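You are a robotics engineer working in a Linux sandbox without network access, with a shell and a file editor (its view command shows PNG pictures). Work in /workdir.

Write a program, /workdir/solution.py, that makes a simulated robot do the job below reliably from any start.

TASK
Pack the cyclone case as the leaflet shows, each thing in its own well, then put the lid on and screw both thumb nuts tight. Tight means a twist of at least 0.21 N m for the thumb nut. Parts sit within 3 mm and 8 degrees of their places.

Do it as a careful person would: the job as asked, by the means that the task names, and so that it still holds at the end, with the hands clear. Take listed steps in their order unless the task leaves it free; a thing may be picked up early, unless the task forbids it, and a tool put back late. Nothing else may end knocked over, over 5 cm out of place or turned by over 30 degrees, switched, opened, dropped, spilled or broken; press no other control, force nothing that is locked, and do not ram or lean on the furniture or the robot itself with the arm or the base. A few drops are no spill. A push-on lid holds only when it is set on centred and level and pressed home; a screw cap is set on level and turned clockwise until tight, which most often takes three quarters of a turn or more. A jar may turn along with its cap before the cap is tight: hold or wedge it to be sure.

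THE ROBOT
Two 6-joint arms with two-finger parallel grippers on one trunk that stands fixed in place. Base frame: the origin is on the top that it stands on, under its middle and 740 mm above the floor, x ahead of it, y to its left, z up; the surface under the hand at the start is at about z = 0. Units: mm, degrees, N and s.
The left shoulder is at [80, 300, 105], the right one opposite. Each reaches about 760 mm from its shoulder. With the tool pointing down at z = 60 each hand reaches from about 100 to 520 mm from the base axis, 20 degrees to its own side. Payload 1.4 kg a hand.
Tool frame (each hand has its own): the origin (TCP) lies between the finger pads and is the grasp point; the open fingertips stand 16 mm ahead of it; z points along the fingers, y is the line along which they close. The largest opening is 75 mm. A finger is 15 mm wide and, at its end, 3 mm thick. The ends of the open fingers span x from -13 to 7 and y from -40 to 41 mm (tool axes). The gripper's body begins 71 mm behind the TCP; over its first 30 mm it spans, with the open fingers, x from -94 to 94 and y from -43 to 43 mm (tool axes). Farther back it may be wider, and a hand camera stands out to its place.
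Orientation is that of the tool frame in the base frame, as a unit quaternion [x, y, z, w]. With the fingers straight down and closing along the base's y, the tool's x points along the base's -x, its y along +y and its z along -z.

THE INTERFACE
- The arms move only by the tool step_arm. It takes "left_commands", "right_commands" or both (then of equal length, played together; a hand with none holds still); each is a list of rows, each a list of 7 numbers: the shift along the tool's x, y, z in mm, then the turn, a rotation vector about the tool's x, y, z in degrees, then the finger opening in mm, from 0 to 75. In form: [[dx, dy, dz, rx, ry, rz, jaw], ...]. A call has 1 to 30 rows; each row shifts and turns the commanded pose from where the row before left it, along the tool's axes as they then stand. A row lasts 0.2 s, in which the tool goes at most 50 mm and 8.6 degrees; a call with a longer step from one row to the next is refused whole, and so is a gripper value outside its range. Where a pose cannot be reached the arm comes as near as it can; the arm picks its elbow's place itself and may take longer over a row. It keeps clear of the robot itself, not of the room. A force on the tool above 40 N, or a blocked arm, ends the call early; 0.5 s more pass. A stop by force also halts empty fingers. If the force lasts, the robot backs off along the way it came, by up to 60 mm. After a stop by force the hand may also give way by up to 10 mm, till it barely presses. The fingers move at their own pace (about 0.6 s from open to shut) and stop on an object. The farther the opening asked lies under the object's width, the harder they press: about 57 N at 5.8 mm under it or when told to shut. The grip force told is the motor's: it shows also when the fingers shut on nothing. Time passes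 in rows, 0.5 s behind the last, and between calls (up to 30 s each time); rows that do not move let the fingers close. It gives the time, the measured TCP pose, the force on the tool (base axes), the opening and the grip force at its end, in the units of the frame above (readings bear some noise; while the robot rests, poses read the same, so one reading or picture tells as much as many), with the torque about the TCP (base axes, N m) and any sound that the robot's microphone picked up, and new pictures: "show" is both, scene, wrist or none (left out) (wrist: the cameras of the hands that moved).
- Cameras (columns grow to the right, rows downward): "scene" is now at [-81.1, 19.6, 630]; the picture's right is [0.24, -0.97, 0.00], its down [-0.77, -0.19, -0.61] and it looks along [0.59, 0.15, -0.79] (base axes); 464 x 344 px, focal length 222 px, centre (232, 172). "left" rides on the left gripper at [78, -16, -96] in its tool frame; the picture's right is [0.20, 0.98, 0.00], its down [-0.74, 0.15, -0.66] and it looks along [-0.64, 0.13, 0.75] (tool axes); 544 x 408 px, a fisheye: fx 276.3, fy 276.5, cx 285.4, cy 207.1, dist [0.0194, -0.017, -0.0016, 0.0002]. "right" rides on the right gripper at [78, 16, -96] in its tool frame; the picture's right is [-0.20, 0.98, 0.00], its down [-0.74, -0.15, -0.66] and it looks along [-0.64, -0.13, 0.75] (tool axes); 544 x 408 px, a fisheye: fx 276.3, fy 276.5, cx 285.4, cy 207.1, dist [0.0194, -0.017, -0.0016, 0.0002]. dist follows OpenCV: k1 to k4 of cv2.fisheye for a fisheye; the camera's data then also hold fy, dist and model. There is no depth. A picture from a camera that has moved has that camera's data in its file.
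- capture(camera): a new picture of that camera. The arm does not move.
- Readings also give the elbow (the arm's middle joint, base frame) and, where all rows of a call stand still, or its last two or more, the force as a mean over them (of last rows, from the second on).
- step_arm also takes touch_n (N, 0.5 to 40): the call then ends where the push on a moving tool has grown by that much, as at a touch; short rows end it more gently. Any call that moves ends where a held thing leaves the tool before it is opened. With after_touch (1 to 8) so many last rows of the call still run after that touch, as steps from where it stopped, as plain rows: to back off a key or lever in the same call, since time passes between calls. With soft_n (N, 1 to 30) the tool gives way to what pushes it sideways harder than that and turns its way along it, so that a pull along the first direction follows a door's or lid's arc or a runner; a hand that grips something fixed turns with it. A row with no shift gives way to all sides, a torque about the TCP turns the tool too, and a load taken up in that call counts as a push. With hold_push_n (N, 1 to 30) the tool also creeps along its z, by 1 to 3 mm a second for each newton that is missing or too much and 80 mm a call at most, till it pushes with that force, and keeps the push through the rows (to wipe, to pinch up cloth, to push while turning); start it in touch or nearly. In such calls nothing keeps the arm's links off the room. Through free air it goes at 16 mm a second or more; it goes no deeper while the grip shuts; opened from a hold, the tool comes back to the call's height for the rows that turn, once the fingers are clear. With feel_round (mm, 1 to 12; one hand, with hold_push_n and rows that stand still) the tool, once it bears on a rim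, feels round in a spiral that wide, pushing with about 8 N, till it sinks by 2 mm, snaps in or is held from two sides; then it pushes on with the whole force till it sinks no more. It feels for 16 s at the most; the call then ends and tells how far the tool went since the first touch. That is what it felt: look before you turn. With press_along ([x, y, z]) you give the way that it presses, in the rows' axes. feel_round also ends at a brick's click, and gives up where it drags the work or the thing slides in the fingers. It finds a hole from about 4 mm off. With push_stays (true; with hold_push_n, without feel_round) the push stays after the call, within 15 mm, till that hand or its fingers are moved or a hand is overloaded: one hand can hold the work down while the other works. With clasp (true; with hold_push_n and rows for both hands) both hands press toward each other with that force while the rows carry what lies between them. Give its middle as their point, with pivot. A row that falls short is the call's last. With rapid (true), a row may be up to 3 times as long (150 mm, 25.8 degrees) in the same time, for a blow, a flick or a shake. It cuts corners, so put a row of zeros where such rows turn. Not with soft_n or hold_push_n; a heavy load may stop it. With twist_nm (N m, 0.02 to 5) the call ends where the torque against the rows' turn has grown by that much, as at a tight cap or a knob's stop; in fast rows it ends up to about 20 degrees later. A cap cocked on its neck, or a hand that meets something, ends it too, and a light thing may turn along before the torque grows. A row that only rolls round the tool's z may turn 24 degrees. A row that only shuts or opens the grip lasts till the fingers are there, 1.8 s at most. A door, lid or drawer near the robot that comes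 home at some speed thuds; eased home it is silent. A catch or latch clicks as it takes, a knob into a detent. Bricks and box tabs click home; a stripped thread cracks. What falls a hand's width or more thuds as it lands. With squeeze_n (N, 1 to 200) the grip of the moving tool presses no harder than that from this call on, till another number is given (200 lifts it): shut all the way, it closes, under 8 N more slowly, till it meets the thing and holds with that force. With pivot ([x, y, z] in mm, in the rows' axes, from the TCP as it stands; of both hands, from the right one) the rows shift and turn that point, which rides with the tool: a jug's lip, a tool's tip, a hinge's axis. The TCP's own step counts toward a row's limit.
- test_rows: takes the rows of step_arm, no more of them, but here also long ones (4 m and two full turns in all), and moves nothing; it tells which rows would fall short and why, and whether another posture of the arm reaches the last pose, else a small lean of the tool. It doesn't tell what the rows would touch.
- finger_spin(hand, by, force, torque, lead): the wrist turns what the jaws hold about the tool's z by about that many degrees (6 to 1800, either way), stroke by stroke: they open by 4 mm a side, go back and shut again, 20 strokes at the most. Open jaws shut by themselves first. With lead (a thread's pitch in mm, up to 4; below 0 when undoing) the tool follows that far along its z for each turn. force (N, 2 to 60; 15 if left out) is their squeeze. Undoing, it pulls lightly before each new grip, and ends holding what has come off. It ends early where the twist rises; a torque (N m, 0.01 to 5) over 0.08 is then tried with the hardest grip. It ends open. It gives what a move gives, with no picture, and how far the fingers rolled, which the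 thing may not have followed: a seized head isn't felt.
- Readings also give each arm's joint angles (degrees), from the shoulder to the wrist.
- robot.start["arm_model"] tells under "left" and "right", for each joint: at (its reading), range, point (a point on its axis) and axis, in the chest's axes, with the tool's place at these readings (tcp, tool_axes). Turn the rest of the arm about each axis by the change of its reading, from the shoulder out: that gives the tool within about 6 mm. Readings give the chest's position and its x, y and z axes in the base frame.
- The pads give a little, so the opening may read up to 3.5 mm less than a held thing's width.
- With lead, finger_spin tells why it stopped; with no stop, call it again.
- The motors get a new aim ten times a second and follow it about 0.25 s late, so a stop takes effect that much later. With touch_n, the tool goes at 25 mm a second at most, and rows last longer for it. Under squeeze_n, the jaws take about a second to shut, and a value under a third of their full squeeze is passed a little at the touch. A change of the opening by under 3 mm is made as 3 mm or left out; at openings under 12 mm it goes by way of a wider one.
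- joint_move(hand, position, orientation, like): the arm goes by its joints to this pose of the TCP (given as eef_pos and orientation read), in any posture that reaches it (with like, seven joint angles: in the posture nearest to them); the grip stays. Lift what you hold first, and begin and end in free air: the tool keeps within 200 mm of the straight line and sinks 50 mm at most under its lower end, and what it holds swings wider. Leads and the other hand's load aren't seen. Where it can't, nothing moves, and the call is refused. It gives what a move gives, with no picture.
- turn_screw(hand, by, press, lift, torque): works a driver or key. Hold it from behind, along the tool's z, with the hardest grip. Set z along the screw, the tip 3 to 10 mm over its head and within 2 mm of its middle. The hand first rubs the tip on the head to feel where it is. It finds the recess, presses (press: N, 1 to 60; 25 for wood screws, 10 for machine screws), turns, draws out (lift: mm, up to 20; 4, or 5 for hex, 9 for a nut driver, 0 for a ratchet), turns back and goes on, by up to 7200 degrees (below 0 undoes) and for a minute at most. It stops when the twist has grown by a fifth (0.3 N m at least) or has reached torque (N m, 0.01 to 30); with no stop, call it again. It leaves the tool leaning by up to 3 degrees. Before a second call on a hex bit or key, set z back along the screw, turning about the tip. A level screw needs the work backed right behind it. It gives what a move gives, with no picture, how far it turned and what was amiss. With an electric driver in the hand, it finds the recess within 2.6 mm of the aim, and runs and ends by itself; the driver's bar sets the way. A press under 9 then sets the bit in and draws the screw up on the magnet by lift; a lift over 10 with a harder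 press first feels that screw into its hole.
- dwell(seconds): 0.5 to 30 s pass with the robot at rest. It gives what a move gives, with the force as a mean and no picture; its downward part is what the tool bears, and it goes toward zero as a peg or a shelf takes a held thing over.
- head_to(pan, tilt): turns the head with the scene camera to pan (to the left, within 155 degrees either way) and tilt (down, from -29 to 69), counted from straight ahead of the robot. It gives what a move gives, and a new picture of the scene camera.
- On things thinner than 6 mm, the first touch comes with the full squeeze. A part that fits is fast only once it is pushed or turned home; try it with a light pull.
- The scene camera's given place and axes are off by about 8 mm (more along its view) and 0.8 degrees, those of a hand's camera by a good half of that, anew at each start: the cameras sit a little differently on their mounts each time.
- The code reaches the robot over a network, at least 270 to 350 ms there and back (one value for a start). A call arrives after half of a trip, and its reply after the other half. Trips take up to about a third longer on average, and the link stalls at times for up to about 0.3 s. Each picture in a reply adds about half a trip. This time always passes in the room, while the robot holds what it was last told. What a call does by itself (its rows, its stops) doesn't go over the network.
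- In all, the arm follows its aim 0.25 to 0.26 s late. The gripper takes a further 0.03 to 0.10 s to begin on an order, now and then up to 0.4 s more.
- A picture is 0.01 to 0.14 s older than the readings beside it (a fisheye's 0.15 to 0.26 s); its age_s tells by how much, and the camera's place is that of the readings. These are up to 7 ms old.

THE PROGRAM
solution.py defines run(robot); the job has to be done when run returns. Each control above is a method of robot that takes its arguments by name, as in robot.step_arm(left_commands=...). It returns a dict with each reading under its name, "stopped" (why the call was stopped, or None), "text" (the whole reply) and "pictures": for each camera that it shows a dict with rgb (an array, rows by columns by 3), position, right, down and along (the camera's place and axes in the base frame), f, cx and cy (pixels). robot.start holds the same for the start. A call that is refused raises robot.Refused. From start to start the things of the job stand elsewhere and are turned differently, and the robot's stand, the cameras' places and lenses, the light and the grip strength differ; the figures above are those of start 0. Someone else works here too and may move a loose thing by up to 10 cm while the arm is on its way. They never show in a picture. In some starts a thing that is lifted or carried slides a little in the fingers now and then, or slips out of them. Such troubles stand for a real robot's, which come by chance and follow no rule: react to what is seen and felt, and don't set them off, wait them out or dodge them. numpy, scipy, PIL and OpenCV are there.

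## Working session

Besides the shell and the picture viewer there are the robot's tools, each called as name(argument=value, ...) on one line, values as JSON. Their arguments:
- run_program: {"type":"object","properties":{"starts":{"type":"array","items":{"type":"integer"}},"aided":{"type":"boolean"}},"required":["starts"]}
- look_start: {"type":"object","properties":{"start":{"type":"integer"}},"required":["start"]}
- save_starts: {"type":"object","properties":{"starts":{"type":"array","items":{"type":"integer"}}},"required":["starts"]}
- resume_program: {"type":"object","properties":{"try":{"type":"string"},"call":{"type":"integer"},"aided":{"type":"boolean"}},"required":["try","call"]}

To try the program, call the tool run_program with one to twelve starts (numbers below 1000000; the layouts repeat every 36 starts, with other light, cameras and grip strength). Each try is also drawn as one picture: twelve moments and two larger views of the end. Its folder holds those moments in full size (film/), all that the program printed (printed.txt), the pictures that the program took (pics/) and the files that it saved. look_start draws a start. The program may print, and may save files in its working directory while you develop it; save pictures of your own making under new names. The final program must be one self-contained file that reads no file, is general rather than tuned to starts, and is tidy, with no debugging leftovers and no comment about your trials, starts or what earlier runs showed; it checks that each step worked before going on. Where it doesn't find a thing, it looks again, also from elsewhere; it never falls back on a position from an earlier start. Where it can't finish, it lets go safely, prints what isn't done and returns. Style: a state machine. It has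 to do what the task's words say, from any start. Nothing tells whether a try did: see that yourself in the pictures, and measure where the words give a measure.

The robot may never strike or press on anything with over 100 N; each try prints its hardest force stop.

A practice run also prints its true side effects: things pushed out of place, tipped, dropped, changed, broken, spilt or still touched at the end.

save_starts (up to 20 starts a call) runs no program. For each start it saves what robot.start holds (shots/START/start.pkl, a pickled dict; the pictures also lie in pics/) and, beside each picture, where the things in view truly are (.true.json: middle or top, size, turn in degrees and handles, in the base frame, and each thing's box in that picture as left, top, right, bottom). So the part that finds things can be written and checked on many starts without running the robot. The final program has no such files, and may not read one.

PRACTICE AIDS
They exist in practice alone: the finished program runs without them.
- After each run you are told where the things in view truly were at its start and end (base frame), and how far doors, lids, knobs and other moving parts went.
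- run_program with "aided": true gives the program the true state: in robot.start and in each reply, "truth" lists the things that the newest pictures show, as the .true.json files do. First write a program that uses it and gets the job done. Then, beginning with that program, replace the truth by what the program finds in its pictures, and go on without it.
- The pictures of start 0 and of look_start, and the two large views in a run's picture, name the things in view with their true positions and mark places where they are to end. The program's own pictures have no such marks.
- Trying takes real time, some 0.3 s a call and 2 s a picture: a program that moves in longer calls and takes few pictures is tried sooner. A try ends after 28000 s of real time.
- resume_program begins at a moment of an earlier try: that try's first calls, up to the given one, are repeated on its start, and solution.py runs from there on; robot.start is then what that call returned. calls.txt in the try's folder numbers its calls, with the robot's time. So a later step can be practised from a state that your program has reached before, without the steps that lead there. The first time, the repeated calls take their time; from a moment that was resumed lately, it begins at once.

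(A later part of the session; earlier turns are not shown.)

```bash
cd /workdir; cat src/e_job.py
```

```text
# ---------------------------------------------------------------- the job

THINGS = [kind for kind in KINDS if kind not in ("case", "leaflet")]
TABLE_SPOTS = np.stack(np.meshgrid(np.arange(-480, 461, 40), np.arange(-220, 221, 40), 25), -1).reshape(-1, 3)
MAX_STATES, MAX_SETBACKS, MAX_ROUNDS, MAX_LOOKS = 900, 14, 3, 60
MAX_TURN = 4500
# Torques as the motors read them, with about 0.1 N m of their own friction.
SNUG, TIGHT, VERY_TIGHT = 0.3, 0.38, 0.48


class Setback(Exception):
    """A move didn't come off."""


class Job:
    """The state machine: each state is a method that returns the next one, or None at the end."""

    def __init__(self, robot):
        self.robot, self.world = robot, World(robot.start)
        self.arms = {hand: Arm(robot, self.world, hand) for hand in HANDS}
        self.arm, self.plan, self.station = self.arms["left"], None, None
        self.packed, self.turned, self.inspected = {}, Counter(), False
        self.setbacks, self.eyes = Counter(), []
        self.unseen, self.round, self.watcher = np.ones(len(TABLE_SPOTS), bool), 0, None
        self.state = self.find_case

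    def run(self):
        for _ in range(MAX_STATES):
            self.step()
            if not self.state:
                return
        self.finish()

    def step(self):
        try:
            self.state = self.state()
        except (Setback, self.robot.Refused) as setback:
            print(f"{self.state.__name__}: {setback}")
            self.setbacks[self.plan and self.plan.body] += 1
            self.state = self.recover

    # ---- what is known

    def held(self):
        return next((b for b in self.world.bodies if b.status == "held"), None)

    def missing(self):
        """The kinds of which too few have been seen twice."""
        return [kind for kind in ["case", *THINGS]
                if sum(b.sightings > 1 for b in self.world.present(kind)) < KINDS[kind].count]

    def seated(self, body, seat):
        """Whether a body sits in a seat."""
        if body.kind != seat.kind or body.status != "loose":
            return False
        pose, period = inv(seat_pose(self.world, seat)) @ body.pose(), KINDS[body.kind].period
        off = apply(pose, body.shape.middle[None])[0] - body.shape.middle
        return (norm(off[:2]) < 4 and -12 < off[2] < 5 and between(pose[:3, 2], Z) < 10
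                and (not period or abs(wrap(heading(pose[:3, 0]), period)) < 10))

    def take_stock(self):
        """Notes what sits in which seat, and forgets surplus things that were hardly seen."""
        world = self.world
        for seat in SEATS:
            body = next((b for b in world.present() if self.seated(b, seat)), None)
            if body and seat not in self.packed and seat.kind != "nut":
                world.pack(body, shift(seat.x, seat.y, seat.z))
                self.packed[seat] = body
        for kind in THINGS:
            ranked = sorted(world.present(kind), key=lambda b: (b.status == "loose", -b.sightings))
            for body in ranked[KINDS[kind].count:] if kind not in self.missing() else ():
                if body.sightings < 3 or body.sightings < ranked[KINDS[kind].count - 1].sightings / 2:
                    body.status = "lost"

    def open_seats(self):
        """The empty seats of the first step that isn't done."""
        return next(filter(None, ([seat for seat in step if seat not in self.packed] for step in STEPS)), [])

    # ---- moves

    def use(self, hand):
        """Parks the other arm."""
        other, self.watcher = self.arms[HANDS[hand == "left"]], None
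        if norm(other.angles() - PARK[other.hand]) > 20:
            self.travel(other, PARK[other.hand])
        self.arm = self.arms[hand]
        return self.arm

    def travel(self, arm, q):
        """Takes an arm through the air to joint angles."""
        path = Room(self.world, arm.hand, parked=False).route(arm.angles(), q, arm.reading("width"), 13)
        if path is None:
            raise Setback("no clear way")
        if not arm.follow(path):
            raise Setback(arm.reply["stopped"] or "out of reach")

    def move(self, *goals, **options):
        """Moves the hand along straight lines through poses; a move that falls short is tried once more."""
        if not self.arm.straight(*goals, **options) and (self.arm.reply["stopped"] or not self.arm.straight(goals[-1], **options)):
            raise Setback(self.arm.reply["stopped"] or "out of reach")

    def plunge(self, *way, **options):
        if not self.arm.plunge(*way, **options):
            raise Setback(self.arm.reply["stopped"])

    def withdraw(self):
        """Lifts the hand from its station to the standoff."""
        start = self.arm.pose()
        self.move(shift(z=self.station.rise) @ start, shift(*self.station.lift) @ start, step=25)

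    def look(self, kinds=()):
        """Takes a picture with the working hand, and looks in it for what is missing."""
        missing = self.missing()
        lost = [b.kind for b in self.world.bodies if b.status == "lost" and (b.sightings > 1 or b.strayed)]
        view = self.arm.look(list(dict.fromkeys([*kinds, *missing])), [k for k in missing if k in lost or self.round])
        self.mark_seen(view)
        if self.watcher:
            self.watcher.look()
        return view

    def mark_seen(self, view):
        spots = apply(self.world.case.pose(), TABLE_SPOTS)
        eye, local = place(view.camera), apply(inv(view.camera), spots)
        pixels, depth = view.lens.pixels(local), front(self.world.render(self.arm.hand)[2])[0]
        self.unseen &= ~(view.lens.inside(pixels, 45) & (norm(local) < np.minimum(370, depth[view.lens.index(pixels)[1]] + 25))
                         & (between(eye - spots, Z) < 55))

    def go_look(self, target, hands=HANDS, distances=(260, 330, 400), shun=()):
        """Brings a hand's camera over a point; tells whether one could get there."""
        for hand in sorted(hands, key=lambda h: norm(BASE[h] - target) - 80 * (h == self.arm.hand)):
            room = Room(self.world, hand)
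            for distance in distances:
                for q in viewpoints(room, target, distance, self.arms[hand].angles(), shun)[:40:13]:
                    arm = self.use(hand)
                    path = Room(self.world, hand, parked=False).route(arm.angles(), q, 75)
                    if path is not None:
                        arm.jaw = 75
                        if not arm.follow(path):
                            raise Setback(arm.reply["stopped"] or "out of reach")
                        return True
        return False

    def look_again(self, body):
        """Looks at a thing from another side."""
        if self.go_look(body.middle(), shun=[place(self.world.camera[self.arm.hand].pose())]):
            self.look(THINGS)

    # ---- states: finding things

    def find_case(self):
        world, pictures = self.world, self.robot.start["pictures"]
        for hand in HANDS:
            world.observe(hand, pictures[hand])
        picture = pictures["scene"]
        for pan, tilt in ((0, 55), (25, 50), (-25, 50), (10, 40), (55, 45), (-55, 45), (10, 60)):
            view = world.observe("scene", picture, ["case"])
            if world.present("case"):
                world.find_leaflet("scene", view)
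                return self.calibrate
            picture = self.robot.head_to(pan=pan, tilt=tilt)["pictures"]["scene"]
        return None

    def calibrate(self):
        """Each hand's camera looks at the case, which tells the errors of its arm."""
        for hand, side in zip(HANDS, (-1, 1)):
            eyes = []
            for x, y, distance in ((0, 0, 330), (70 * side, -70, 260)):
                if self.go_look(apply(self.world.case.pose(), np.array([[x, y, 20.0]]))[0], [hand], distance + np.arange(0, 200, 50), eyes):
                    view = self.look() if eyes else self.arm.look()
                    eyes.append(place(view.camera))
        return self.survey

    def survey(self):
        """Looks at doubtful things and unseen parts of the table till nothing is missing."""
        world = self.world
        self.take_stock()
        missing = self.missing()
        if not missing:
            world.floor, self.eyes, self.round = 0.0, [], 0
            return self.choose
        if self.round >= MAX_ROUNDS or len(self.eyes) >= MAX_LOOKS:
            return self.finish
        spots = apply(world.case.pose(), TABLE_SPOTS)
        doubtful = [b for b in world.present(*missing) if b.sightings < 2]
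        if doubtful:
            target = min((b.middle() for b in doubtful), key=lambda p: norm(p - place(self.arm.pose())))
        elif self.unseen.any():
            hints = [b.middle() for b in world.bodies if b.status == "lost" and b.kind in missing and b.sightings > 1]
            near = np.min([norm(spots - hint) for hint in hints], 0) / 60 if hints else norm(spots - place(self.arm.pose())) / 500
            crowd = (norm(spots[:, None] - spots[self.unseen]) < 130).sum(1)
            target = spots[np.argmax(self.unseen * crowd * np.exp(-near))]
        else:
            self.unseen[:], self.round = True, self.round + 1
            return self.survey
        self.unseen &= norm(spots - target) > 50
        if self.go_look(target, shun=[eye for eye in self.eyes if norm((eye - target)[:2]) < 250]):
            self.eyes.append(place(self.look().camera))
        for body in doubtful:
            if body.sightings < 2 and norm(body.middle() - target) < 30:
                body.status = "lost"
        return self.survey

    def choose(self):
        """Plans the next move of the leaflet's first step that isn't done."""
        self.take_stock()
        if self.missing():
            self.unseen[:] = True
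            return self.survey
        seats = self.open_seats()
        if not self.inspected and (not seats or seats[0] not in WELLS):
            return self.inspect
        if not seats:
            return self.finish
        bodies = [b for b in self.world.present(*(seat.kind for seat in seats))
                  if b.status == "loose" and self.setbacks[b] < MAX_SETBACKS]
        started = [(b, seat) for b in bodies for seat in seats if self.seated(b, seat)]
        self.plan = plan_screwing(self.world, *started[0]) if started else plan_step(self.world, bodies, seats, self.setbacks)
        if self.plan:
            return self.approach
        for body in bodies:
            self.setbacks[body] += 2
            self.look_again(body)
        return self.choose if bodies else self.finish

    def inspect(self):
        """Looks into the case from two sides, and takes back what doesn't show in its well."""
        world, evidence = self.world, np.zeros((len(self.packed), 2))
        for x in pm(60):
            if self.go_look(apply(world.case.pose(), np.array([[x, 0, 50.0]]))[0]):
                view = self.look()
                depth = front(world.render(self.arm.hand)[2])[0]
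                empty = depth, np.full(len(depth), PAINT["foam"])
                evidence += [view.match(body.shape, body.pose(), empty, 3) for body in self.packed.values()]
        gone = [seat for seat, (gain, area) in zip(self.packed, evidence) if gain < -0.3 * area - 100 and world.present("case")]
        for seat in gone:
            world.unpack(self.packed.pop(seat))
        self.inspected = not gone
        return self.choose

    # ---- states: picking

    def sight(self, planned, closely):
        """Looks at the thing to pick; gives the tool's pose for its grip, or None if things lie otherwise than planned."""
        body, station = self.plan.body, self.station
        self.look()
        pose = body.pose() @ inv(planned) @ station.pose
        moved, tool, others = untwist(inv(station.pose) @ pose), pose @ station.hold, Room(self.world, station.hand, [body])
        if (body.status != "loose" or self.missing() or norm(moved[3:]) > 8 or norm(moved[:3]) > 8
                or min(others.fingers(tool, station.opening), others.rest(inverse(station.hand, tool)[None], station.opening)[0]) < 0.3):
            return None
        in_view = body.fit is not None and body.fit.marks > 20
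        unclear = not body.fit.fair if in_view else closely
        if unclear and self.setbacks[body] < (2 if in_view else 1):
            raise Setback(f"the {body.kind} doesn't show clearly")
        return tool

    def approach(self):
        """Goes to the standoff over a thing, and then lower, as long as the pictures show it where it was."""
        body, station = self.plan.body, self.plan.pick
        self.station, planned, arm = station, body.pose(), self.use(station.hand)
        standoff, above = shift(*station.lift) @ station.pose @ station.hold, shift(z=min(station.rise, 30))
        arm.jaw = station.opening
        self.travel(arm, leaning(self.world, arm.hand, standoff)[0])
        tool = self.sight(planned, False)
        if tool is None:
            return self.choose
        self.move(above @ tool)
        tool = self.sight(planned, True)
        if tool is None:
            self.move(standoff)
            return self.choose
        self.plunge(above @ tool, tool, 1.5)
        for tolerance in (3.5, 3, 3, 4):
            if norm(arm.miss(tool)[3:]) > tolerance:
                self.move(tool, step=2)
        if norm(arm.miss(tool)[3:]) > 5:
            raise Setback(f"the hand didn't get to the {body.kind}")
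        pose = tool @ inv(station.hold)
        if norm(untwist(inv(pose) @ body.pose())[:3]) > 10 and not body.round:
            body.lay(pose, ASKEW / 2)
        return self.screw if self.plan.stroke else self.grip

    def shut(self, squeeze=None):
        """Shuts the fingers on the thing, and checks by their opening that they have it."""
        arm, kind = self.arm, self.plan.body.kind
        arm.set_jaw(0, squeeze_n=squeeze or KINDS[kind].squeeze)
        self.gripped = arm.reading("width")
        if abs(self.gripped + 1.5 - self.station.width) > 5:
            arm.set_jaw(self.station.opening)
            raise Setback(f"the fingers shut to {self.gripped} mm on the {kind}")

    def grip(self):
        arm, body = self.arm, self.plan.body
        self.shut()
        self.world.grasp(arm.hand, body)
        arm.weigh(4.0 if body.kind == "lid" else 1.5)
        return self.lift

    def check_grip(self):
        if self.arm.reading("width") < self.gripped - 5:
            raise Setback(f"the {self.plan.body.kind} has slipped out")

    def lift(self):
        self.withdraw()
        self.check_grip()
        self.look()
        return self.carry

    # ---- states: putting

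    def carry(self):
        """Takes the held thing to the standoff over its seat or, where its grip doesn't suit that, over the table."""
        arm, plan, world = self.arm, self.plan, self.world
        body, hold = plan.body, inv(plan.body.pose()) @ arm.pose()
        holds = Holds(hold[None], np.array([self.gripped + 1.5]), np.zeros(1))
        goals = [(plan.seat, seat_pose(world, plan.seat))] if plan.seat and world.present("case") else []
        goals += [(None, plan.goal)] * (plan.goal is not None)
        spare = [pose for spot in free_spots(world, body) for pose in table_poses(body, spot, True)]
        goals += [(None, pose) for pose in sorted(spare, key=lambda pose: pose[2, 2] < 0.9)]
        for seat, goal in goals:
            self.station = stations(world, arm.hand, body, goal, holds, seat)[0]
            if self.station:
                self.setbacks[body] += bool(plan.seat and not seat)
                self.plan = plan._replace(seat=seat, goal=None if seat else goal)
                self.spin = inv(goal) @ self.station.pose
                self.travel(arm, leaning(world, arm.hand, shift(*self.station.lift) @ self.station.pose @ hold)[0])
                self.check_grip()
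                self.look()
                if (norm(untwist(inv(hold) @ inv(body.pose()) @ arm.pose())[:3]) > 6
                        or seat and not (world.present("case") and norm(place(seat_pose(world, seat) - goal)) < 12)):
                    return self.carry
                return self.set_down if not seat else self.watch if seat.kind == "lid" else self.fit
        raise Setback(f"no place for the {body.kind}")

    def watch(self):
        """The lid hides the case from its own hand's camera, so the other hand comes to look from the side."""
        other, middle = self.arms[HANDS[self.arm.hand == "left"]], place(self.world.case.pose())
        target = middle + 90 * unit((BASE[other.hand] - middle) * (1, 1, 0))
        room = Room(self.world, other.hand, parked=False)
        for distance in (280, 340, 400):
            for q in viewpoints(room, target, distance, other.angles(), slant=60)[:40:13]:
                if room.route(other.angles(), q, 75) is not None:
                    other.jaw = 75
                    self.travel(other, q)
                    self.watcher = other
                    self.look()
                    return self.fit
        return self.fit

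    def deepest(self):
        """The height of the held thing's foot to which it is taken, so that the fingers stay out of the wells."""
        return max(self.plan.seat.z + 1, FOAM + 3 - apply(self.station.hold, FINGER_TIPS)[:, 2].min())

    def aim(self, height):
        """The pose of the held thing over its goal, with its foot at a height."""
        seat = self.plan.seat
        return (seat_pose(self.world, seat._replace(z=height)) if seat else shift(z=height) @ self.plan.goal) @ self.spin

    def load(self):
        """The options that make a move steer the held thing."""
        return {"tip": inv(self.arm.pose()) @ self.plan.body.pose(), "spin": 0.1 if self.plan.body.round else 1.0}

    def lower(self, height, **options):
        self.move(self.aim(height), **self.load(), **options)
        self.check_grip()

    def stir(self, height):
        """Rubs the held thing round its seat, turning it a little to and fro."""
        goal = self.aim(height)
        ring = [goal @ shift(2.5 * np.cos(a), 2.5 * np.sin(a)) @ turn(2, 1.2 * np.sin(1.5 * a)) for a in np.arange(12) * np.pi / 3]
        self.move(*ring, goal, step=2.5, free=False, **self.load())
        self.check_grip()

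    def foot(self):
        """Where the held thing's foot is, from the middle of its seat on the table's level."""
        return place(inv(seat_pose(self.world, self.plan.seat._replace(z=0))) @ self.plan.body.pose())

    def fit(self):
        """Lines the thing up over its seat and lowers it; while it doesn't sink in, the aim goes round in a spiral.

        A thing that meets the rim skids as the joints give, so the next aim lies a little against that way.
        """
        body, seat = self.plan.body, self.plan.seat
        low = seat.mouth - 12 if seat.kind == "nut" else max(seat.mouth - 12, self.deepest())
        lead = EYE
        for attempt in range(9):
            self.lower(seat.mouth + 9)
            self.look()
            spread = np.sqrt(max(attempt - 1, 0))
            aside = turn(2, 137.5 * attempt) @ shift(0.55 * spread) @ turn(2, 0.25 * spread * (-1) ** attempt - 137.5 * attempt)
            top, bottom = (lead @ self.aim(height) @ aside for height in (seat.mouth + 5, low))
            self.plunge(top, bottom, 0.6, **self.load())
            self.check_grip()
            if self.foot()[2] < np.clip(low + 3.7, seat.mouth - 4, seat.mouth - 2):
                return self.release if seat.kind == "nut" else self.sink
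            lead = shift(*0.2 * (place(bottom) - place(body.pose()))[:2])
            if self.foot()[2] > seat.mouth - 2.5:
                self.world.touch(body, self.world.case, seat.mouth)
        raise Setback(f"the {body.kind} doesn't go into its seat")

    def sink(self):
        """Takes the thing down in its seat; the lid has to get past the foam's edge."""
        lid, low = self.plan.seat.kind == "lid", self.deepest()
        self.lower(low - 3 * lid, free=False, step=10)
        for depth in (1, 5, 9, None):
            if lid:
                self.look()
            if self.foot()[2] < low + (1.2 if lid else 4 if depth else 9):
                return self.release
            if depth:
                self.stir(low - depth)
        raise Setback(f"the {self.plan.body.kind} doesn't go down")

    def set_down(self):
        self.lower(12)
        self.lower(-2.5, free=False, step=4)
        return self.release

    def release(self):
        """Lets go, lifts the hand and looks at how the thing has come to rest."""
        arm, body, seat = self.arm, self.plan.body, self.plan.seat
        arm.set_jaw(self.station.opening)
        if seat:
            pose = seat_pose(self.world, seat) @ self.spin
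            body.lay(pose, ASKEW)
            body.put(self.world.case, pose @ shift(z=12), pose, SEATED)
        else:
            body.lay(shift(*(body.middle() - apply(self.station.pose, body.shape.middle[None])[0])[:2]) @ self.station.pose)
        self.world.state.blur(self.world.case.slot, NUDGE)
        arm.weigh(0)
        self.withdraw()
        self.look()
        if seat and not self.seated(body, seat):
            raise Setback(f"the {body.kind} doesn't sit in its seat")
        return self.choose

    # ---- states: screwing

    def wound(self):
        """The clockwise angle of the hand about the stud, from its station."""
        middle = np.mean(self.plan.stroke)
        pose = inv(self.station.pose) @ self.arm.pose() @ inv(self.station.hold)
        return middle + wrap(-heading(pose[:3, 0]) - middle)

    def arc(self, angle, depth=0.0):
        """Poses that turn the hand about the stud to an angle, some mm below its station."""
        start, station = self.wound(), self.station
        offset = (place(seat_pose(self.world, self.plan.seat)) - place(station.pose)) * (1, 1, 0) - depth * Z
        return shift(*offset) @ station.pose @ turn(2, -np.linspace(start, angle, 2 + int(abs(angle - start) / 12))[1:]) @ station.hold

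    def screw(self):
        """Turns the nut on by one stroke, till it is snug."""
        arm, body, (first, last) = self.arm, self.plan.body, self.plan.stroke
        self.turned[body] += last - first
        if self.turned[body] > MAX_TURN:
            self.turned[body] = MAX_TURN / 2
            raise Setback("the nut doesn't get tight")
        self.move(*self.arc(first))
        self.shut()
        arm.straight(*self.arc(last, 3), free=False, twist_nm=SNUG)
        stopped, torque = arm.reply["stopped"], arm.reading("moment")[2]
        arm.set_jaw(self.station.opening)
        if stopped and "torque grew" not in stopped:
            raise Setback(stopped)
        return self.tighten if stopped or torque > 0.8 * SNUG else self.screw

    def tighten(self):
        """Turns on in small steps with the hardest grip, till the resting hand reads more than the twist asked."""
        arm, body, seat, world = self.arm, self.plan.body, self.plan.seat, self.world
        self.move(*self.arc(self.plan.stroke[0]))
        self.shut(200)
        torques = []
        while len(torques) < 15 and min(torques[-2:], default=0) < VERY_TIGHT:
            stud = inv(arm.pose()) @ seat_pose(world, seat)
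            arm.rows(np.vstack([untwist(stud @ turn(2, -1.5) @ inv(stud)), STILL, STILL]))
            torques.append(arm.reading("moment")[2])
        arm.set_jaw(self.station.opening)
        if np.mean(torques[-3:]) < TIGHT:
            return self.screw
        self.move(*self.arc(0))
        home = shift(seat.x, seat.y, TRAY + LID)
        body.put(world.case, world.case.pose() @ home, world.case.pose() @ home, SEATED)
        self.withdraw()
        self.look()
        if not self.seated(body, seat._replace(z=TRAY + LID - 1)):
            raise Setback("the nut isn't down on the lid")
        world.pack(body, home)
        self.packed[seat] = body
        return self.choose

    # ---- states: troubles and the end

    def recover(self):
        """After a setback: lifts the hand, and puts down what it holds or looks for what it has lost."""
        arm, body = self.arm, self.held()
        if sum(self.setbacks.values()) > 5 * MAX_SETBACKS or body and self.setbacks[body] > MAX_SETBACKS + 2:
            return self.finish
        if self.station:
            self.world.failures[self.station.hand].append(inverse(self.station.hand, self.station.pose @ self.station.hold))
        arm.rows(STILL)
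        if body and arm.reading("width") < self.gripped - 5:
            body.lay(body.pose())
            body.status, body = "lost", None
            arm.weigh(0)
        low = body.shape.lowest(body.pose()) if body else place(arm.pose())[2] - 25
        if low < 85:
            arm.straight(shift(z=95 - low) @ arm.pose())
        if not body:
            arm.set_jaw(75)
            self.look()
            body = self.plan and self.plan.body
            if body and body.status == "loose" and not (body.fit and body.fit.good):
                self.look_again(body)
            return self.choose
        self.look()
        if self.setbacks[body] > 1:
            self.plan = self.plan._replace(seat=None, goal=None)
        return self.carry

    def finish(self):
        """Lets go of anything held on what lies under it, takes the hands clear, and tells what isn't done."""
        arm, body = self.arm, self.held()
        if body:
            start, low = arm.pose(), body.shape.lowest(body.pose())
            arm.straight(shift(z=-low) @ start, free=False, touch_n=6)
            arm.set_jaw(min(self.gripped + 14, 75))
            body.lay(body.pose(), ASKEW)
            arm.straight(start)
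        for arm in self.arms.values():
            try:
                self.travel(arm, PARK[arm.hand])
            except Setback as setback:
                print(f"The {arm.hand} arm stays where it is: {setback}")
        undone = [seat.kind for seat in SEATS if seat not in self.packed]
        print("Not done: " + ", ".join(undone) if undone else "The case is packed and closed.")


def run(robot):
    Job(robot).run()
```

```bash
cd /workdir; cat src/d_move.py
```

```text
# ---------------------------------------------------------------- room to move

FAR = 30.0
DETOUR = np.array([12, 14, 14, 25, 20, 30])


def cloud(shape, count):
    """Corners and surface samples of a shape."""
    corners = np.vstack([s.points[::1 + len(s.points) // 20] for s in shape.solids if s.bulky])
    return np.vstack([corners, shape.skin(count)[0]])


CLOUDS = {kind: cloud(shape, 60 + int(shape.radius)) for kind, shape in SHAPES.items()}
CLOUDS["lid"] = np.vstack([CLOUDS["lid"], *(np.linspace(a, b, 20) for a, b in SHAPES["lid"].solids[0].ends if a[2] + b[2] < 1)])
FINGER_CLOUDS = [cloud(Shape(*finger.solids[:2], block((-56, 8), (0, 12 * side), (-54, -30), None)), 220)
                 for finger, side in zip(FINGERS, (-1, 1))]
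FINGER_TIPS = FINGERS[0].solids[0].points
HAND_CLOUD = {hand: np.vstack([cloud(GRIPPER, 220), cloud(STALK[hand], 110)]) for hand in HANDS}
LINK_CLOUDS = [cloud(UPPER_ARM, 40), cloud(FOREARM, 90), cloud(WRIST_BLOCK, 60)]


def finger_clouds(tools, opening):
    return np.concatenate([apply(tools @ shift(y=side * opening / 2), c) for c, side in zip(FINGER_CLOUDS, (-1, 1))], -2)


class Room:
    """How clear one arm, and what it holds, stays of everything else."""

    def __init__(self, world, hand, without=(), extra=(), parked=True):
        self.hand, self.floor, tool, other = hand, world.floor, world.tool[hand], HANDS[hand == "left"]
        self.parts = [(LEAFLET_BULK if b.kind == "leaflet" else SHAPES[b.kind], b.pose())
                      for b in world.present() if b not in without and b.parent is not tool]
        self.parts += [(POLE, EYE), (FOOT, shift(*BASE[other][:2])), *extra]
        self.foot = [(FOOT, shift(*BASE[hand][:2]))]
        q = PARK[other] if parked else world.joints[other].angles()
        self.other_arm, self.other_read = world.arm_parts(other, q), world.arm_parts(other, q - world.joints[other].error())
        self.error, self.balks = world.joints[hand].error(), world.balks[hand]
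        self.loads = [apply(inv(tool.pose()) @ b.pose(), CLOUDS[b.kind]) for b in world.present() if b.parent is tool]

    @staticmethod
    def gaps(points, parts):
        """For each row of points, the least distance to the parts, FAR at most."""
        flat = points.reshape(-1, 3)
        x, y, z = np.float32(flat.T)
        gap = np.full(len(flat), FAR)
        for shape, pose in parts:
            corners = apply(pose, shape.box)
            low, high = corners.min(0) - FAR, corners.max(0) + FAR
            i = np.flatnonzero((z < high[2]) & (x > low[0]) & (x < high[0]) & (y > low[1]) & (y < high[1]))
            if len(i):
                gap[i] = np.minimum(gap[i], shape.distance(apply(inv(pose), flat[i])))
        return gap.reshape(points.shape[:-1]).min(-1)

    def around(self, points):
        return np.minimum(self.gaps(points, self.parts + self.foot), points[..., 2].min(-1) + 2 - self.floor)

    def fingers(self, tools, opening):
        return self.around(finger_clouds(tools, opening))

    def clouds(self, q, opening):
        """The upper arm's frame, and points on the fingers, the hand and the arm."""
        *frames, tools = links(self.hand, q)
        return (frames[0], finger_clouds(tools, opening), apply(tools, HAND_CLOUD[self.hand]),
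                np.concatenate([apply(f, c) for f, c in zip(frames, LINK_CLOUDS)], -2))

    def selves(self, upper, hand, arm, other_arm):
        """Gaps from the hand to its own upper arm, and from hand and arm to the other arm."""
        return self.gaps(apply(inv(upper), hand), [(UPPER_ARM, EYE)]), self.gaps(np.concatenate([hand, arm], -2), other_arm)

    def leave(self, q, opening):
        """How far the arm stays from where the robot refuses to go, which it judges by its readings."""
        upper, *hand, arm = self.clouds(q - self.error, opening)
        hand = np.concatenate(hand, -2)
        own, other = self.selves(upper, hand, arm, self.other_read)
        bases = self.gaps(hand, [(KEEP_OUT, shift(*base[:2])) for base in BASE.values()])
        return np.min([own + 7, other, bases, *(norm(q - balk) for balk in self.balks)], 0)

    def rest(self, q, opening):
        """Clearance of all but the fingers from the things, and of all from the robot; links far from the fingertips need more."""
        upper, fingers, hand, arm = self.clouds(q, opening)
        own, other = self.selves(upper, np.concatenate([fingers, hand], -2), arm, self.other_arm)
        return np.min([self.around(hand) - 2, self.gaps(arm, self.parts) - 8, own + 10, other - 2, self.leave(q, opening)], 0)

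    def clearance(self, q, opening):
        tools = forward(self.hand, q)
        return np.min([self.rest(q, opening), self.fingers(tools, opening), *(self.around(apply(tools, load)) for load in self.loads)], 0)

    def route(self, start, goal, opening, leeway=6.0):
        """Joint angles along a way through the air that lacks so many mm of the wanted clearance at most, or None."""
        ends = self.clearance(np.array([start, goal]), opening)
        tucked = [np.array([[q[0], shoulder, elbow, 80, 0, q[5]] for q in (start, goal)])
                  for shoulder, elbow in ((20, -35), (0, -15), (-20, 5), (-10, -35), (-35, -5), (-45, 15), (-35, -40))]
        lifted = [np.array([start, goal]) - (0, shoulder, elbow, 0, 0, 0) for shoulder, elbow in ((6, 3), (14, 4), (24, -6), (24, 10))]
        ways = [[start, goal]] + [[start, *via[pick], goal] for via in lifted + tucked for pick in ([0], [1], [0, 1])]
        ways += [[start, up[0], *via, up[1], goal] for up in lifted[1:3] for via in tucked]
        ways.sort(key=lambda w: norm(np.diff(w, axis=0)).sum())
        ways += [[start, *(lifted[1] + RANDOM.normal(0, DETOUR, (2, 6))), goal] for _ in range(150)]
        best, vias, least = None, lifted[1], np.inf
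        for way in ways + [None] * 300:
            way = way or [start, *(vias + RANDOM.normal(0, DETOUR * RANDOM.uniform(0.1, 0.6), vias.shape)), goal]
            if len(way) > 2 and slack(np.array(way[1:-1])).min() < 1:
                continue
            path = resample(self.hand, np.array(way), 22, 8)
            spots = place(forward(self.hand, path))
            wanted = np.minimum(18, np.minimum(*(end + 0.15 * norm(spots - spots[k]) for end, k in zip(ends - 1, (0, -1)))))
            gap = self.clearance(path, opening)
            lack = np.maximum(wanted - gap, 0)
            if not lack.any():
                return path
            cost = lack.max() + np.sum(lack + 1) / 10
            if cost < least:
                vias, least = np.array(way[1:-1]) if len(way) > 2 else np.linspace(start, goal, 4)[1:3], cost
                best = path if lack.max() < leeway and gap.min() > min(*ends, 6) - 1 else best
        return best


def resample(hand, way, step, swing):
    """Joint angles along straight joint moves, at most so many mm and degrees of the tool apart."""
    dense = np.vstack([np.linspace(a, b, 8, endpoint=False) for a, b in zip(way, way[1:])] + [way[-1]])
    tools = forward(hand, dense)
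    moves = untwist(inv(tools[:-1]) @ tools[1:])
    run = np.r_[0, np.cumsum(np.maximum(norm(moves[:, 3:]) / step, norm(moves[:, :3]) / swing) + 1e-9)]
    at = np.linspace(0, run[-1], int(np.ceil(run[-1])) + 1)
    return np.stack([np.interp(at, run, joint) for joint in dense.T], -1)


def line(start, goal, count=8):
    """Poses along a straight move."""
    share = np.linspace(0, 1, count + 1)[:, None]
    return start @ twist(share * untwist(inv(start) @ goal))


def viewpoints(room, target, distance, now, shun=(), slant=0):
    """Joint angles from which the hand's camera sees a point at about some slant from above, the best first."""
    bearing, tilt, roll = (a.ravel() for a in np.meshgrid(np.arange(0, 360, 20), np.arange(8, 70, 10), np.arange(0, 360, 20)))
    sight = shift(*target) @ turn(2, bearing) @ turn(1, 180 - tilt) @ shift(z=-distance)
    q = inverse(room.hand, sight @ turn(2, roll) @ turn(0, -14) @ inv(MOUNT[room.hand]))
    cost = abs(tilt - slant) + 0.04 * norm(q - now) + slant * (1 + (sight @ turn(2, roll))[:, 2, 1]) / 6
    for eye in shun:
        cost += np.maximum(0, 35 - between(place(sight) - target, eye - target)) * 2
    i = np.flatnonzero(slack(q) > 4)
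    i = i[np.argsort(cost[i])][:150]
    return q[i[room.clearance(q[i], 75) > 18]] if len(i) else q[i]


# ---------------------------------------------------------------- moving
# A joint trails its command by an offset, by its play in the way it last went, and by the load.

PLAY = np.array([0.2, 0.65, 0.55, 0.38, 0.42, 0.38])
STIFFNESS = np.radians(np.radians([80e3, 80e3, 80e3, 10e3, 10e3, 10e3]))
SCATTER = np.array([0.15, 0.15, 0.15, 0.8, 0.8, 0.8])
CREEP = 0.25
STILL = np.zeros((1, 6))


class Arm:
    """Drives one arm to true poses, and learns how it trails its commands."""

    def __init__(self, robot, world, hand):
        self.robot, self.world, self.hand = robot, world, hand
        self.joints, self.tool = world.joints[hand], world.tool[hand]
        self.reply, self.jaw = robot.start, 75.0
        self.lag = Filter()
        self.offset, self.play, self.load = (self.lag.new_slot() for _ in range(3))
        self.lag.x[self.play] = PLAY
        self.lag.blur(self.play, PLAY / 4)
        self.command = Frame(self.lag, None, tool_of(self.reply, hand), SCATTER / 3)

    def pose(self):
        return self.tool.pose()

    def angles(self):
        return self.joints.angles()

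    def reading(self, name):
        return np.array(self.reply[f"{self.hand}_{name}"])

    def take(self, reply, lost=False):
        """Notes a reply; lost tells that the robot has changed the commanded pose by itself."""
        self.reply = reply
        self.world.read(reply)
        if lost or reply["stopped"] or "out of reach" in reply["text"]:
            pose = tool_of(reply, self.hand)
            exact = "commanded pose is now the measured one" in reply["text"] + str(reply["stopped"])
            self.command.put(None, pose, pose, SCATTER * (1 if exact else 8))
            return False
        return True

    def rows(self, rows, **options):
        """Plays rows of turns and shifts; tells whether they ran to their end."""
        for row in rows:
            self.command.offset = self.command.offset @ twist(row)
        rows = [[*map(float, row[3:]), *map(float, row[:3]), float(self.jaw)] for row in rows]
        return self.take(self.robot.step_arm(**{self.hand + "_commands": rows}, **options), "hold_push_n" in options)

    def weigh(self, sigma):
        """Forgets the load; it may now be about so many newtons."""
        self.lag.fade(self.load, 0.0, np.r_[np.zeros(5), sigma])

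    def trailing(self, q, way):
        """How the joints' lags depend on the unknowns of the lag filter."""
        pose, slope = slopes(self.hand, q)
        load = np.zeros((6, 6))
        load[:, 5] = pose[2, :3] @ slope[3:] / STIFFNESS
        return np.hstack([np.eye(6), np.diag(way), load, np.zeros((6, 6))])

    def aimed(self):
        """The joint angles of the commanded pose."""
        q = np.nan_to_num(inverse(self.hand, self.command.pose()))
        return q if norm(q - self.joints.read) < 25 else self.joints.read

    def drive(self, aims, **options):
        """Commands the joints through some angles; tells whether they ran to their end."""
        margin = np.sqrt(self.lag.cov[self.command.slot, self.command.slot][0, 0])
        aims = [self.aimed(), *np.clip(aims, LOW + margin, HIGH - margin)]
        aims = np.vstack([resample(self.hand, np.array(pair), 44, 7.6)[1:] for pair in zip(aims, aims[1:])])
        poses = np.concatenate([self.command.pose()[None], forward(self.hand, aims)])
        rows = untwist(inv(poses[:-1]) @ poses[1:])
        ran = all(self.rows(part, **options) for part in np.array_split(rows, (len(rows) + 29) // 30))
        if "would meet" in self.reply["text"]:
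            ahead = aims[min(norm(aims - self.joints.read).argmin() + 1, len(aims) - 1)]
            self.world.balks[self.hand].append(self.angles() + 5 * unit(ahead - self.joints.read))
        return ran

    def follow(self, path, step=40.0, swing=6.5, free=True, **options):
        """Goes through true joint angles; tells whether it got to their end.  Free is without contact."""
        before = mark = self.joints.read
        aims = []
        for q in resample(self.hand, path, step, swing)[1:] - self.joints.error():
            mark = np.clip(mark, q - CREEP, q + CREEP)
            way = (q - mark) / CREEP
            aims.append(q + self.trailing(q, way) @ self.lag.x)
        if not self.drive(aims, **options):
            return False
        self.lag.fade(self.offset, np.exp(-norm(self.joints.read - before) / 150), PLAY / 2)
        if free:
            self.learn(way)
        return True

    def learn(self, way):
        lag = self.trailing(self.joints.read, way)
        pose, slope = slopes(self.hand, self.joints.read + lag @ self.lag.x)
        rows = slope @ lag - np.linalg.solve(adjoint(pose), self.command.screws())
        noise = np.hstack([np.diag(SCATTER), slope * PLAY * (0.9 - 0.6 * abs(way))])
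        self.lag.measure(rows, untwist(inv(pose) @ self.command.pose()), noise)

    def steer(self, goals, tip, spin):
        """Joint angles that bring a frame on the tool as near as they can to one pose after another."""
        tip = inv(self.joints.pose()) @ self.pose() @ tip
        error, weight = self.joints.error(), np.array([1.0, 1.0, spin, 2.0, 2.0, 1.0])
        path = [self.angles()]
        for goal in goals:
            q = path[-1]
            for _ in range(3):
                pose, slope = slopes(self.hand, q, tip)
                system = np.vstack([slope * weight[:, None], 0.3 * np.eye(6)])
                miss = np.r_[untwist(inv(pose) @ goal) * weight, np.zeros(6)]
                q = q + lsq_linear(system, miss, (LOW + 0.7 + error - q, HIGH - 0.7 + error - q), "bvls").x
            path.append(q)

    def straight(self, *goals, tip=EYE, spin=1.0, step=20.0, **options):
        """Moves a frame on the tool along straight lines through poses."""
        starts = (self.pose() @ tip, *goals)
        poses = np.concatenate([line(a, b, 1 + int(norm(place(b) - place(a)) / 12))[1:] for a, b in zip(starts, goals)])
        return self.follow(self.steer(poses, tip, spin), step, **options)

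    def plunge(self, high, low, tolerance, tip=EYE, spin=1.0):
        """Moves a frame on the tool to one pose and straight on to another; tells whether it wasn't stopped.

        Each joint comes to the first pose the way that it goes on, so its play is taken up and its lag is measured.
        """
        top, bottom = self.steer([high, low], tip, spin)[1:] - self.joints.error()
        way = np.sign(bottom - top)
        lag, run_up = self.trailing(top, way) @ self.lag.x, (bottom - top) / 2 + way * (2.6 * PLAY + 0.2)
        aside = slopes(self.hand, top, tip)[1] * np.array([0.1, 0.1, 0.7 * spin, 1, 1, 0.1])[:, None]
        lags = []
        while len(lags) < 3 and self.drive(top + lag - np.outer([1, 1, 0.5, 0.25, 0.1, 0], run_up)):
            lags.append(self.aimed() - self.joints.read)
            lag = np.mean(lags, 0)
            if norm(aside @ (top - self.joints.read)) < tolerance:
                break
        if not self.reply["stopped"]:
            self.drive(top + lag + np.outer([0.08, 0.25, 0.5, 0.75, 0.92, 1], bottom - top))
        return not self.reply["stopped"]

    def miss(self, goal, tip=EYE):
        """Turn and shift, in base axes, from a frame on the tool to a goal."""
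        pose = self.pose() @ tip
        return (untwist(inv(pose) @ goal).reshape(2, 3) @ pose[:3, :3].T).ravel()

    def set_jaw(self, opening, **options):
        self.jaw = opening
        self.rows(STILL, **options)

    def look(self, kinds=(), fallen=()):
        self.rows(STILL, show="wrist")
        return self.world.observe(self.hand, self.reply["pictures"][self.hand], kinds, fallen)
```

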